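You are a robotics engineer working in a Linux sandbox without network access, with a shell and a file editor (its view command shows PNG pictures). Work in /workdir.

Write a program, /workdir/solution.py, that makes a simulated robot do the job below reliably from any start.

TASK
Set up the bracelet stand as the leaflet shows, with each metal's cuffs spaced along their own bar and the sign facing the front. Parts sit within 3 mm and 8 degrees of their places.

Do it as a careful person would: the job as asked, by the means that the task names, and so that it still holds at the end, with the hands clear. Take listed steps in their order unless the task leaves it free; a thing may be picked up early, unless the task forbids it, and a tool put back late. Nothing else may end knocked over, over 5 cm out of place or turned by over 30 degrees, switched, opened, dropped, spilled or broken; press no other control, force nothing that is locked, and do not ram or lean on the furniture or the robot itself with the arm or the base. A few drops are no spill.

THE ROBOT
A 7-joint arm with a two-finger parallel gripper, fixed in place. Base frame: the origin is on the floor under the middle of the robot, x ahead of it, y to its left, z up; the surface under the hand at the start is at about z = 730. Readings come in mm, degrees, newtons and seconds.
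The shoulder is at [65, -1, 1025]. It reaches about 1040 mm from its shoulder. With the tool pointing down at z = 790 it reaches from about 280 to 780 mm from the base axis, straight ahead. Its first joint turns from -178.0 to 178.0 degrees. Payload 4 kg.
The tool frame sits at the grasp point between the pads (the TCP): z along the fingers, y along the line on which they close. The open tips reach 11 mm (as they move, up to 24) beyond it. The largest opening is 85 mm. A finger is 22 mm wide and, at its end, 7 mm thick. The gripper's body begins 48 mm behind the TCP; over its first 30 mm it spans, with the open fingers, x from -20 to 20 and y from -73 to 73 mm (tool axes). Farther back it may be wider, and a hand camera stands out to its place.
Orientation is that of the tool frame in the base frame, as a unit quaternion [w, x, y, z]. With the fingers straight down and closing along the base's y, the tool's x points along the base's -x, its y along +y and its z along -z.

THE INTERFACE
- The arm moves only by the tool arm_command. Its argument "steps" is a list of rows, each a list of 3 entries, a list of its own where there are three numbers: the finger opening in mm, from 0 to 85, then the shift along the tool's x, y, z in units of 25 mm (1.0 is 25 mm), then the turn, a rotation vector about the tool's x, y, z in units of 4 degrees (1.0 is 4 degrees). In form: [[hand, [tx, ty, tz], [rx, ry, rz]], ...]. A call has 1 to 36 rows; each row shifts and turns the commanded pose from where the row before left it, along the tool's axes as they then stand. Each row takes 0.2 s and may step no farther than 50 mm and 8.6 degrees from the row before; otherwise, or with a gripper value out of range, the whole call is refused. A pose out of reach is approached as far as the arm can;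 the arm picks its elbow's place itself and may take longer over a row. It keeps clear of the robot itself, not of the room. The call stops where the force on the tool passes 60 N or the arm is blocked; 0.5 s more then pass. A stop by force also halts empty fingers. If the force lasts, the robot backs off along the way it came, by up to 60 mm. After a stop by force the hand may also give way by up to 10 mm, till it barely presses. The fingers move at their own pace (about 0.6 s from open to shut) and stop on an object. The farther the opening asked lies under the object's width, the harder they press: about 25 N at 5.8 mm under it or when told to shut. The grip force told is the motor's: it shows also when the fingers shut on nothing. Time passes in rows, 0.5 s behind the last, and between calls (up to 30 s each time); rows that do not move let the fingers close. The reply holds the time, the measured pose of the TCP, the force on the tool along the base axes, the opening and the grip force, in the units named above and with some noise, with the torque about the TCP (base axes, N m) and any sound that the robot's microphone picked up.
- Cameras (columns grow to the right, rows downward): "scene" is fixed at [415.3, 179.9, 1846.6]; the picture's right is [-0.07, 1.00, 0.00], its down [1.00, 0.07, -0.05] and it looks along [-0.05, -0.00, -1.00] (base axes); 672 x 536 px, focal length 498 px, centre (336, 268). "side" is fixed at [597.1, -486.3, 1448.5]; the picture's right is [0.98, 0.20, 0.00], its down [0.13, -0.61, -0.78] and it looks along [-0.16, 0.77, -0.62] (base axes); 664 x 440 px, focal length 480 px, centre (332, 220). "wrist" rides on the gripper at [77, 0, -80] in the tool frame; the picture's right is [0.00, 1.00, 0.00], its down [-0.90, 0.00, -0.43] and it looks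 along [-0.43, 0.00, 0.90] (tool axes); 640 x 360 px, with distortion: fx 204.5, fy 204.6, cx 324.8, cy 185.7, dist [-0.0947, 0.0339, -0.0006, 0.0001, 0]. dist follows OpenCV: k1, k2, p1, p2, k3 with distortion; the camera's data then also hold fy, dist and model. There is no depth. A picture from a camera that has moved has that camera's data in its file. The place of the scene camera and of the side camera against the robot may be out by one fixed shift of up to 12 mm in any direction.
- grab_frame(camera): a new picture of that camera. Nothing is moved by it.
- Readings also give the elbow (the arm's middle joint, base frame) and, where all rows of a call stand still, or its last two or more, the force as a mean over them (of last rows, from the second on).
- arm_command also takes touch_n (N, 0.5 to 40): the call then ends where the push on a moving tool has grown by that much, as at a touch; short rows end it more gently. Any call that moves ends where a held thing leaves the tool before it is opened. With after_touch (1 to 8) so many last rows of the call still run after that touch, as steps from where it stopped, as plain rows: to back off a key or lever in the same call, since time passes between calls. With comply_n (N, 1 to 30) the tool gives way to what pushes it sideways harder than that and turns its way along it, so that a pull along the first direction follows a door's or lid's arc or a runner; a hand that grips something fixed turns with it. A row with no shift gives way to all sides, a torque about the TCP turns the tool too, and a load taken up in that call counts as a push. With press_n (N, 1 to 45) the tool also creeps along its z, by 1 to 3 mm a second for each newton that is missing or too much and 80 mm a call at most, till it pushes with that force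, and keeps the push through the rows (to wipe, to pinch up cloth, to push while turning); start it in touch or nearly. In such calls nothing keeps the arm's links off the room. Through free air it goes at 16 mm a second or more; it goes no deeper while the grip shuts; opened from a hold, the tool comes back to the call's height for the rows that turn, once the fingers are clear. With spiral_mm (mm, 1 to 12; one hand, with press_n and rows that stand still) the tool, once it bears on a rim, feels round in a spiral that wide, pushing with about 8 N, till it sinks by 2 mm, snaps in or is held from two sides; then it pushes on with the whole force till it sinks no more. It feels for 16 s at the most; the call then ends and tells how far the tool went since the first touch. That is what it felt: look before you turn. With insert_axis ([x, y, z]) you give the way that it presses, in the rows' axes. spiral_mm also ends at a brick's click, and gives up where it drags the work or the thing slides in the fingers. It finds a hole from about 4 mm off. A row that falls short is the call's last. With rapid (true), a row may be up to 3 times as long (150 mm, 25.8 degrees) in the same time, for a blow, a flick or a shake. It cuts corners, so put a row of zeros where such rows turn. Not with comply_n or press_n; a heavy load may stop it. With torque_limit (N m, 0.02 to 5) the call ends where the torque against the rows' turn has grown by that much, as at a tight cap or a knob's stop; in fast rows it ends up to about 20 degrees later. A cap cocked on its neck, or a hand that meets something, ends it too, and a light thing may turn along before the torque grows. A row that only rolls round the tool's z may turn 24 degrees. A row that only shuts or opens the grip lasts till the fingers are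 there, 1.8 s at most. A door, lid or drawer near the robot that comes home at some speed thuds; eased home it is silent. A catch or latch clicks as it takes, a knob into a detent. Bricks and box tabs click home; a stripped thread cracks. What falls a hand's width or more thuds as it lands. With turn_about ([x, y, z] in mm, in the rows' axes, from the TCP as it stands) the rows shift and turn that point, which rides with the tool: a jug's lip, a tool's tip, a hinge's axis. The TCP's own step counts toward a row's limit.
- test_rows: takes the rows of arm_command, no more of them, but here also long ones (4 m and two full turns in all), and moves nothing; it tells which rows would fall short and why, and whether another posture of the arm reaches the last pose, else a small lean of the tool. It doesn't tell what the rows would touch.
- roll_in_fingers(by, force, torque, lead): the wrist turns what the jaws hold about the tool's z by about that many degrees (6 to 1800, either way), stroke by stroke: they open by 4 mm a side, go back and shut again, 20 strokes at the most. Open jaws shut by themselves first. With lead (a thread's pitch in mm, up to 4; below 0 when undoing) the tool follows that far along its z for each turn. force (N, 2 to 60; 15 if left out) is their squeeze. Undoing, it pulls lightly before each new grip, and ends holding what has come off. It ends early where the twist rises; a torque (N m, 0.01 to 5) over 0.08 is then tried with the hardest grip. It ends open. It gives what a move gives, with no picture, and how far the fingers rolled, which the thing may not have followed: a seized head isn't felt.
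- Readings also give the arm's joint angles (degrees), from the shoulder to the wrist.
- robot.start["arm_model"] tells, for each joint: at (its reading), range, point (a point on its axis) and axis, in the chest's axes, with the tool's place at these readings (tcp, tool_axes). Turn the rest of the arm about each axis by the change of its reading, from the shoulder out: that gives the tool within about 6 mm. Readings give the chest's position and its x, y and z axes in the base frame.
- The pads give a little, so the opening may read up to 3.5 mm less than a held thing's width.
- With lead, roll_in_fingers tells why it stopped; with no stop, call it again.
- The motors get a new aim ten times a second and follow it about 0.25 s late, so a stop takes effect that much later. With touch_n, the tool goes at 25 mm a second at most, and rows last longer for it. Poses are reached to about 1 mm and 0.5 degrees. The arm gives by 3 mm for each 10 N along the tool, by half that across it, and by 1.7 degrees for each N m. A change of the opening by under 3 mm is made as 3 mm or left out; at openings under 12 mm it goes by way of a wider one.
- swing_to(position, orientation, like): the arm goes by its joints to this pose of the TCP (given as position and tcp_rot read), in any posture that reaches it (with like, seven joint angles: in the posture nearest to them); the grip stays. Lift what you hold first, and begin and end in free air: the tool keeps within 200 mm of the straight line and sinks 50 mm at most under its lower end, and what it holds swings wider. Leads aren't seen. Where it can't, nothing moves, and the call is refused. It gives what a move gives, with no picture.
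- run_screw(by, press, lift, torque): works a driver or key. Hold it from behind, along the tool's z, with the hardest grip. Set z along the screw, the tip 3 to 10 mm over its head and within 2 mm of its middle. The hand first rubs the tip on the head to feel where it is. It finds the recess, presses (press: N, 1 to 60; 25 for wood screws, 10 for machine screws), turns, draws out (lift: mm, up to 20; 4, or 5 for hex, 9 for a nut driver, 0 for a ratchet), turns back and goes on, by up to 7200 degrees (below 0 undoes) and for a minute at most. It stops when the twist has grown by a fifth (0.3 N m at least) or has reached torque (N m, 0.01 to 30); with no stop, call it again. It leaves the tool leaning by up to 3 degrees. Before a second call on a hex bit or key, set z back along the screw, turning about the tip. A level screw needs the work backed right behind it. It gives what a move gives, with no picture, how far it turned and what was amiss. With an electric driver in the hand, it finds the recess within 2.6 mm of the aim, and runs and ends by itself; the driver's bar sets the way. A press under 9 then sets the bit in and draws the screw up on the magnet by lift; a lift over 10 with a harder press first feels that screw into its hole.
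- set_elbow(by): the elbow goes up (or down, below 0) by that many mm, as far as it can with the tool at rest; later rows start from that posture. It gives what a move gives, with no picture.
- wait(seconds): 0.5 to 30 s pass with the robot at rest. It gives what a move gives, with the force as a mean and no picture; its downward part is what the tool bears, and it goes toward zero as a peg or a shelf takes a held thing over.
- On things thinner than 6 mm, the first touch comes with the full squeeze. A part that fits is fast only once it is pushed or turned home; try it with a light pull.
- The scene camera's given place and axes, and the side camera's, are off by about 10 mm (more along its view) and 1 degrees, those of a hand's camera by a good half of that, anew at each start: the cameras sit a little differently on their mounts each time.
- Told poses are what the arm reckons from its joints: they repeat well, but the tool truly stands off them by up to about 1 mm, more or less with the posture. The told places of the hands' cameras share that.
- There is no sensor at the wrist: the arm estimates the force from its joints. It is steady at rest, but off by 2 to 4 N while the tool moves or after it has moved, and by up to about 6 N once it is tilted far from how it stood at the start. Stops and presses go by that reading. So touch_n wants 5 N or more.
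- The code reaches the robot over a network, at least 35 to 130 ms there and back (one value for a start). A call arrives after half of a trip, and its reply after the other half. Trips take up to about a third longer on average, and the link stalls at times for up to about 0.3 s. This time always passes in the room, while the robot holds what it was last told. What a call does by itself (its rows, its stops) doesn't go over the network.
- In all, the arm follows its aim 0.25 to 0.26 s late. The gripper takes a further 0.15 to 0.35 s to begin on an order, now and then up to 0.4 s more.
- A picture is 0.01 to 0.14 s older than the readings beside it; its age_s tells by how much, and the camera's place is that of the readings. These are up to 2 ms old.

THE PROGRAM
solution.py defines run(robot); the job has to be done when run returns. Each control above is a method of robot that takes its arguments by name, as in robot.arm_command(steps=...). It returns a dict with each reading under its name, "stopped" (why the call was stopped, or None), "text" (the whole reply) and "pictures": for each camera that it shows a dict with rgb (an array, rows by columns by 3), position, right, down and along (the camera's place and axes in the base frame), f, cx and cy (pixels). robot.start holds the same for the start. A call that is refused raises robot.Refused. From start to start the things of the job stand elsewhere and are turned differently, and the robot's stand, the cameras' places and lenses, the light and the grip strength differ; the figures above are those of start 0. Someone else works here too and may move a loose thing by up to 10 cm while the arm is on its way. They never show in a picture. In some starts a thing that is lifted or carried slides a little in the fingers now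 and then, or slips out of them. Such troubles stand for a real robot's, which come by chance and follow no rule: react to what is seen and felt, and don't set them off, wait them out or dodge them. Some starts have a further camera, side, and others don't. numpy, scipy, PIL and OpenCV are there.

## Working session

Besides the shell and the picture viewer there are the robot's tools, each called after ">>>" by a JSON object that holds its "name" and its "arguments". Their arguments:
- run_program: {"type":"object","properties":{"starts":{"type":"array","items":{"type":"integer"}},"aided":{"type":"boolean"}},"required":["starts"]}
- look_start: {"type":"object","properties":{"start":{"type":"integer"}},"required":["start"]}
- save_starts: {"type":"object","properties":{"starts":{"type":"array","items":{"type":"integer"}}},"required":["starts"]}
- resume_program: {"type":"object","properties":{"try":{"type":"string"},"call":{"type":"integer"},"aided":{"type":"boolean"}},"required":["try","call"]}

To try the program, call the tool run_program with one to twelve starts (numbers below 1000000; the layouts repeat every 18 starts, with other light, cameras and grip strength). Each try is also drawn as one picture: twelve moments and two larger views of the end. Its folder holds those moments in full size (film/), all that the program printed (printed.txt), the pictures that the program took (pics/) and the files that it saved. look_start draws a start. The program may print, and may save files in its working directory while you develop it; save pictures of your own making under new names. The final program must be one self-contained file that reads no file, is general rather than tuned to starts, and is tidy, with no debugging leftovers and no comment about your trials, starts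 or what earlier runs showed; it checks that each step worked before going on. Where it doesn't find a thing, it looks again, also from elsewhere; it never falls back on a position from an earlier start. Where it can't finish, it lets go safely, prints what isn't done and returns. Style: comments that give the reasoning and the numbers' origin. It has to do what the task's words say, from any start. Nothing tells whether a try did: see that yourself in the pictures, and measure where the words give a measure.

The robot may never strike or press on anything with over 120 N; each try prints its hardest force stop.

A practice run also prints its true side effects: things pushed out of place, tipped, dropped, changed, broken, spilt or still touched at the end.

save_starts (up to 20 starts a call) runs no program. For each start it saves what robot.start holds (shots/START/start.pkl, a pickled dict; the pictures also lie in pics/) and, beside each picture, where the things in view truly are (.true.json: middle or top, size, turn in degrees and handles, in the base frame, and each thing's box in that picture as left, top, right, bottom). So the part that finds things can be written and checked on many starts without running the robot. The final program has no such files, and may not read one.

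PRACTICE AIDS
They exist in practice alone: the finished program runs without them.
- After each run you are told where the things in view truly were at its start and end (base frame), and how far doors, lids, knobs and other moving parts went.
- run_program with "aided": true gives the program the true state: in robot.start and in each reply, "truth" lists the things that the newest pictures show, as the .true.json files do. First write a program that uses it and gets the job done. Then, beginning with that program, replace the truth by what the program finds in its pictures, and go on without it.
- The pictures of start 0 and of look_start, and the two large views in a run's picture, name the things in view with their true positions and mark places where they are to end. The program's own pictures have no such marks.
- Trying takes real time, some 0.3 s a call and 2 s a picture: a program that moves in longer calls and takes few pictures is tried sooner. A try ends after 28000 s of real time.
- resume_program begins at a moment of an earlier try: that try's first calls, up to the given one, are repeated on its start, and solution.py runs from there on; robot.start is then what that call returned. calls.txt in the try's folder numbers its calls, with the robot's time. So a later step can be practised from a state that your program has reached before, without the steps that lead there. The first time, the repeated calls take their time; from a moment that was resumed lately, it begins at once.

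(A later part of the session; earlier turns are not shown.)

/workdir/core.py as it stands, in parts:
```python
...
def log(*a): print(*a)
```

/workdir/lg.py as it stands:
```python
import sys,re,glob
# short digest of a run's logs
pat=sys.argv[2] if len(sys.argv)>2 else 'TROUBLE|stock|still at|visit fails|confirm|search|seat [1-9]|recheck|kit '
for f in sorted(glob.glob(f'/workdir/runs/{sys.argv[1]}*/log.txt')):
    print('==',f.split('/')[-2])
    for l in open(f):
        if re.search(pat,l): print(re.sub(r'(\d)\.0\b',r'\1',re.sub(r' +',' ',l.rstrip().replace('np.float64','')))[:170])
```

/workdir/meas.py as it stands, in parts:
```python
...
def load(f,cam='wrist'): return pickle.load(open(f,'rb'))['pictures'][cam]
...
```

>>> {"name": "run_program", "arguments": {"starts": [0,1,5,6]}}

```text
start 0: the program ran to its end; ended at 600 s after 365 calls; force stops 0; side effects: none; picture: runs/018_start0/film.png
truly, at the start (base frame, mm): stepped side middle [182.0, 583.0, 811.0], turned -45.0 degrees; stepped side middle [216.0, 549.0, 811.0], turned -45.0 degrees; velvet bar middle [245.0, 506.0, 751.0], turned 45.0 degrees; velvet bar middle [284.0, 467.0, 751.0], turned 45.0 degrees; velvet bar middle [323.0, 428.0, 751.0], turned 45.0 degrees; copper cuff middle [657.0, 52.0, 776.0], turned -45.0 degrees; copper cuff middle [552.0, 15.0, 776.0], turned -45.0 degrees; copper cuff middle [762.0, 88.0, 776.0], turned -45.0 degrees; brass cuff middle [620.0, -53.0, 776.0], turned -45.0 degrees; brass cuff middle [623.0, 86.0, 776.0], turned -45.0 degrees; brass cuff middle [728.0, 122.0, 776.0], turned -45.0 degrees; aluminium cuff middle [694.0, 156.0, 776.0], turned -45.0 degrees; aluminium cuff middle [691.0, 18.0, 776.0], turned -45.0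 degrees; aluminium cuff middle [586.0, -19.0, 776.0], turned -45.0 degrees; shop sign middle [159.0, 363.0, 760.0], turned -45.0 degrees; ring post middle [684.0, 219.0, 776.0], turned 79.0 degrees
truly, at the end (base frame, mm): stepped side middle [292.0, 399.0, 822.0], turned -29.0 degrees; stepped side middle [468.0, 304.0, 825.0], turned -28.0 degrees; velvet bar middle [244.0, 507.0, 751.0], turned 46.0 degrees; velvet bar middle [257.0, 486.0, 751.0], turned 46.0 degrees; velvet bar middle [350.0, 297.0, 822.0], turned -28.0 degrees; copper cuff middle [657.0, 52.0, 776.0], turned -45.0 degrees; copper cuff middle [552.0, 15.0, 776.0], turned -45.0 degrees; copper cuff middle [762.0, 88.0, 776.0], turned -45.0 degrees; brass cuff middle [620.0, -53.0, 776.0], turned -45.0 degrees; brass cuff middle [623.0, 86.0, 776.0], turned -45.0 degrees; brass cuff middle [728.0, 122.0, 776.0], turned -45.0 degrees; aluminium cuff middle [694.0, 156.0, 776.0], turned -45.0 degrees; aluminium cuff middle [691.0, 18.0, 776.0], turned -45.0 degrees; aluminium cuff middle [586.0, -19.0, 776.0], turned -45.0 degrees; shop sign middle [159.0, 363.0, 760.0], turned -45.0 degrees; ring post middle [685.0, 219.0, 776.0], turned 79.0 degrees
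Trouble: the bar slipped out of the fingers.
Trouble: the bar does not go into its place.
Trouble: the bar does not go into its place.
Trouble: the bar slipped out of the fingers.
Trouble: the bar is not where it was.
Stopped: the mat is not where it was.
Not in place: bar, bar, aluminium cuff, aluminium cuff, aluminium cuff, brass cuff, brass cuff, brass cuff, copper cuff, copper cuff, copper cuff, post, brass ring, silver ring, sign.

start 1: the program ran to its end; ended at 1101 s after 549 calls; force stops 0; side effects: none; picture: runs/018_start1/film.png
truly, at the start (base frame, mm): stepped side middle [252.0, 583.0, 811.0], turned -45.0 degrees; stepped side middle [286.0, 549.0, 811.0], turned -45.0 degrees; velvet bar middle [316.0, 506.0, 751.0], turned 45.0 degrees; velvet bar middle [355.0, 467.0, 751.0], turned 45.0 degrees; velvet bar middle [394.0, 428.0, 751.0], turned 45.0 degrees; copper cuff middle [728.0, 52.0, 776.0], turned -45.0 degrees; copper cuff middle [623.0, 15.0, 776.0], turned -45.0 degrees; copper cuff middle [832.0, 88.0, 776.0], turned -45.0 degrees; brass cuff middle [691.0, -53.0, 776.0], turned -45.0 degrees; brass cuff middle [694.0, 86.0, 776.0], turned -45.0 degrees; brass cuff middle [798.0, 122.0, 776.0], turned -45.0 degrees; aluminium cuff middle [764.0, 156.0, 776.0], turned -45.0 degrees; aluminium cuff middle [762.0, 18.0, 776.0], turned -45.0 degrees; aluminium cuff middle [657.0, -19.0, 776.0], turned -45.0 degrees; shop sign middle [230.0, 363.0, 760.0], turned -45.0 degrees; ring post middle [375.0, 148.0, 767.0], turned -104.0 degrees
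truly, at the end (base frame, mm): stepped side middle [398.0, 337.0, 816.0], turned -45.0 degrees; stepped side middle [540.0, 196.0, 816.0], turned -45.0 degrees; velvet bar middle [513.0, 311.0, 878.0], turned -45.0 degrees; velvet bar middle [469.0, 267.0, 848.0], turned -45.0 degrees; velvet bar middle [423.0, 220.0, 826.0], turned -43.0 degrees; copper cuff middle [728.0, 52.0, 776.0], turned -45.0 degrees; copper cuff middle [384.0, 260.0, 818.0], turned -43.0 degrees; copper cuff middle [832.0, 88.0, 776.0], turned -45.0 degrees; brass cuff middle [429.0, 305.0, 835.0], turned -45.0 degrees; brass cuff middle [468.0, 265.0, 835.0], turned -45.0 degrees; brass cuff middle [508.0, 227.0, 835.0], turned -45.0 degrees; aluminium cuff middle [552.0, 271.0, 865.0], turned -45.0 degrees; aluminium cuff middle [513.0, 310.0, 865.0], turned -45.0 degrees; aluminium cuff middle [475.0, 351.0, 865.0], turned -44.0 degrees; shop sign middle [230.0, 363.0, 760.0], turned -45.0 degrees; ring post middle [375.0, 148.0, 767.0], turned -104.0 degrees
Trouble: the side slipped out of the fingers.
Trouble: the bar is not where it was.
Trouble: the bar slipped out of the fingers.
Trouble: the copper cuff does not go into its place.
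Stopped: the copper cuff is nowhere to be seen.
Not in place: copper cuff, copper cuff, copper cuff, post, brass ring, silver ring, sign.

start 5: the program ran to its end; ended at 992 s after 538 calls; force stops 0; side effects: none; picture: runs/018_start5/film.png
truly, at the start (base frame, mm): stepped side middle [491.0, 184.0, 811.0], turned -90.0 degrees; stepped side middle [491.0, 136.0, 811.0], turned -90.0 degrees; velvet bar middle [481.0, 84.0, 751.0], turned 0.0 degrees; velvet bar middle [481.0, 29.0, 751.0], turned 0.0 degrees; velvet bar middle [481.0, -26.0, 751.0], turned 0.0 degrees; copper cuff middle [451.0, -528.0, 776.0], turned -90.0 degrees; copper cuff middle [351.0, -480.0, 776.0], turned -90.0 degrees; copper cuff middle [551.0, -576.0, 776.0], turned -90.0 degrees; brass cuff middle [351.0, -576.0, 776.0], turned -90.0 degrees; brass cuff middle [451.0, -480.0, 776.0], turned -90.0 degrees; brass cuff middle [551.0, -528.0, 776.0], turned -90.0 degrees; aluminium cuff middle [551.0, -480.0, 776.0], turned -90.0 degrees; aluminium cuff middle [451.0, -576.0, 776.0], turned -90.0 degrees; aluminium cuff middle [351.0, -528.0, 776.0], turned -90.0 degrees; shop sign middle [319.0, 44.0, 760.0], turned -90.0 degrees; ring post middle [590.0, -177.0, 776.0], turned -14.0 degrees
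truly, at the end (base frame, mm): stepped side middle [422.0, -93.0, 816.0], turned -90.0 degrees; stepped side middle [421.0, -293.0, 816.0], turned -90.0 degrees; velvet bar middle [484.0, -192.0, 878.0], turned -90.0 degrees; velvet bar middle [421.0, -194.0, 848.0], turned -90.0 degrees; velvet bar middle [359.0, -192.0, 818.0], turned -90.0 degrees; copper cuff middle [359.0, -193.0, 805.0], turned -90.0 degrees; copper cuff middle [357.0, -138.0, 805.0], turned -90.0 degrees; copper cuff middle [359.0, -248.0, 805.0], turned -89.0 degrees; brass cuff middle [421.0, -138.0, 835.0], turned -90.0 degrees; brass cuff middle [421.0, -193.0, 835.0], turned -90.0 degrees; brass cuff middle [421.0, -249.0, 835.0], turned -90.0 degrees; aluminium cuff middle [483.0, -249.0, 865.0], turned -90.0 degrees; aluminium cuff middle [483.0, -193.0, 865.0], turned -90.0 degrees; aluminium cuff middle [483.0, -139.0, 865.0], turned -90.0 degrees; shop sign middle [317.0, -193.0, 765.0], turned -90.0 degrees; ring post middle [381.0, -353.0, 782.0], turned 0.0 degrees
Trouble: the side does not go into its place.
Trouble: the aluminium cuff slipped out of the fingers.
Trouble: the post slipped out of the fingers.
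The stand is set up.

start 6: the program ran to its end; ended at 380 s after 158 calls; force stops 0; side effects: none; picture: runs/018_start6/film.png
truly, at the start (base frame, mm): stepped side middle [441.0, 284.0, 811.0], turned -90.0 degrees; stepped side middle [441.0, 236.0, 811.0], turned -90.0 degrees; velvet bar middle [431.0, 184.0, 751.0], turned 0.0 degrees; velvet bar middle [431.0, 129.0, 751.0], turned 0.0 degrees; velvet bar middle [431.0, 74.0, 751.0], turned 0.0 degrees; copper cuff middle [401.0, -428.0, 776.0], turned -90.0 degrees; copper cuff middle [301.0, -380.0, 776.0], turned -90.0 degrees; copper cuff middle [501.0, -476.0, 776.0], turned -90.0 degrees; brass cuff middle [301.0, -476.0, 776.0], turned -90.0 degrees; brass cuff middle [401.0, -380.0, 776.0], turned -90.0 degrees; brass cuff middle [501.0, -428.0, 776.0], turned -90.0 degrees; aluminium cuff middle [501.0, -380.0, 776.0], turned -90.0 degrees; aluminium cuff middle [401.0, -476.0, 776.0], turned -90.0 degrees; aluminium cuff middle [301.0, -428.0, 776.0], turned -90.0 degrees; shop sign middle [269.0, 144.0, 760.0], turned -90.0 degrees; ring post middle [532.0, -329.0, 776.0], turned 55.0 degrees
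truly, at the end (base frame, mm): stepped side middle [450.0, 210.0, 765.0], turned 90.0 degrees; stepped side middle [372.0, -193.0, 816.0], turned -90.0 degrees; velvet bar middle [431.0, 186.0, 751.0], turned 0.0 degrees; velvet bar middle [431.0, 98.0, 751.0], turned 0.0 degrees; velvet bar middle [431.0, 74.0, 751.0], turned 0.0 degrees; copper cuff middle [401.0, -428.0, 776.0], turned -90.0 degrees; copper cuff middle [301.0, -380.0, 776.0], turned -90.0 degrees; copper cuff middle [501.0, -476.0, 776.0], turned -90.0 degrees; brass cuff middle [301.0, -476.0, 776.0], turned -90.0 degrees; brass cuff middle [401.0, -380.0, 776.0], turned -90.0 degrees; brass cuff middle [501.0, -428.0, 776.0], turned -90.0 degrees; aluminium cuff middle [501.0, -380.0, 776.0], turned -90.0 degrees; aluminium cuff middle [401.0, -476.0, 776.0], turned -90.0 degrees; aluminium cuff middle [301.0, -428.0, 776.0], turned -90.0 degrees; shop sign middle [269.0, 144.0, 760.0], turned -90.0 degrees; ring post middle [532.0, -329.0, 776.0], turned 55.0 degrees
Trouble: the side slipped out of the fingers.
Trouble: the side slipped out of the fingers.
Stopped: there is no room to grip the side.
Not in place: side, bar, bar, bar, aluminium cuff, aluminium cuff, aluminium cuff, brass cuff, brass cuff, brass cuff, copper cuff, copper cuff, copper cuff, post, brass ring, silver ring, sign.
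```

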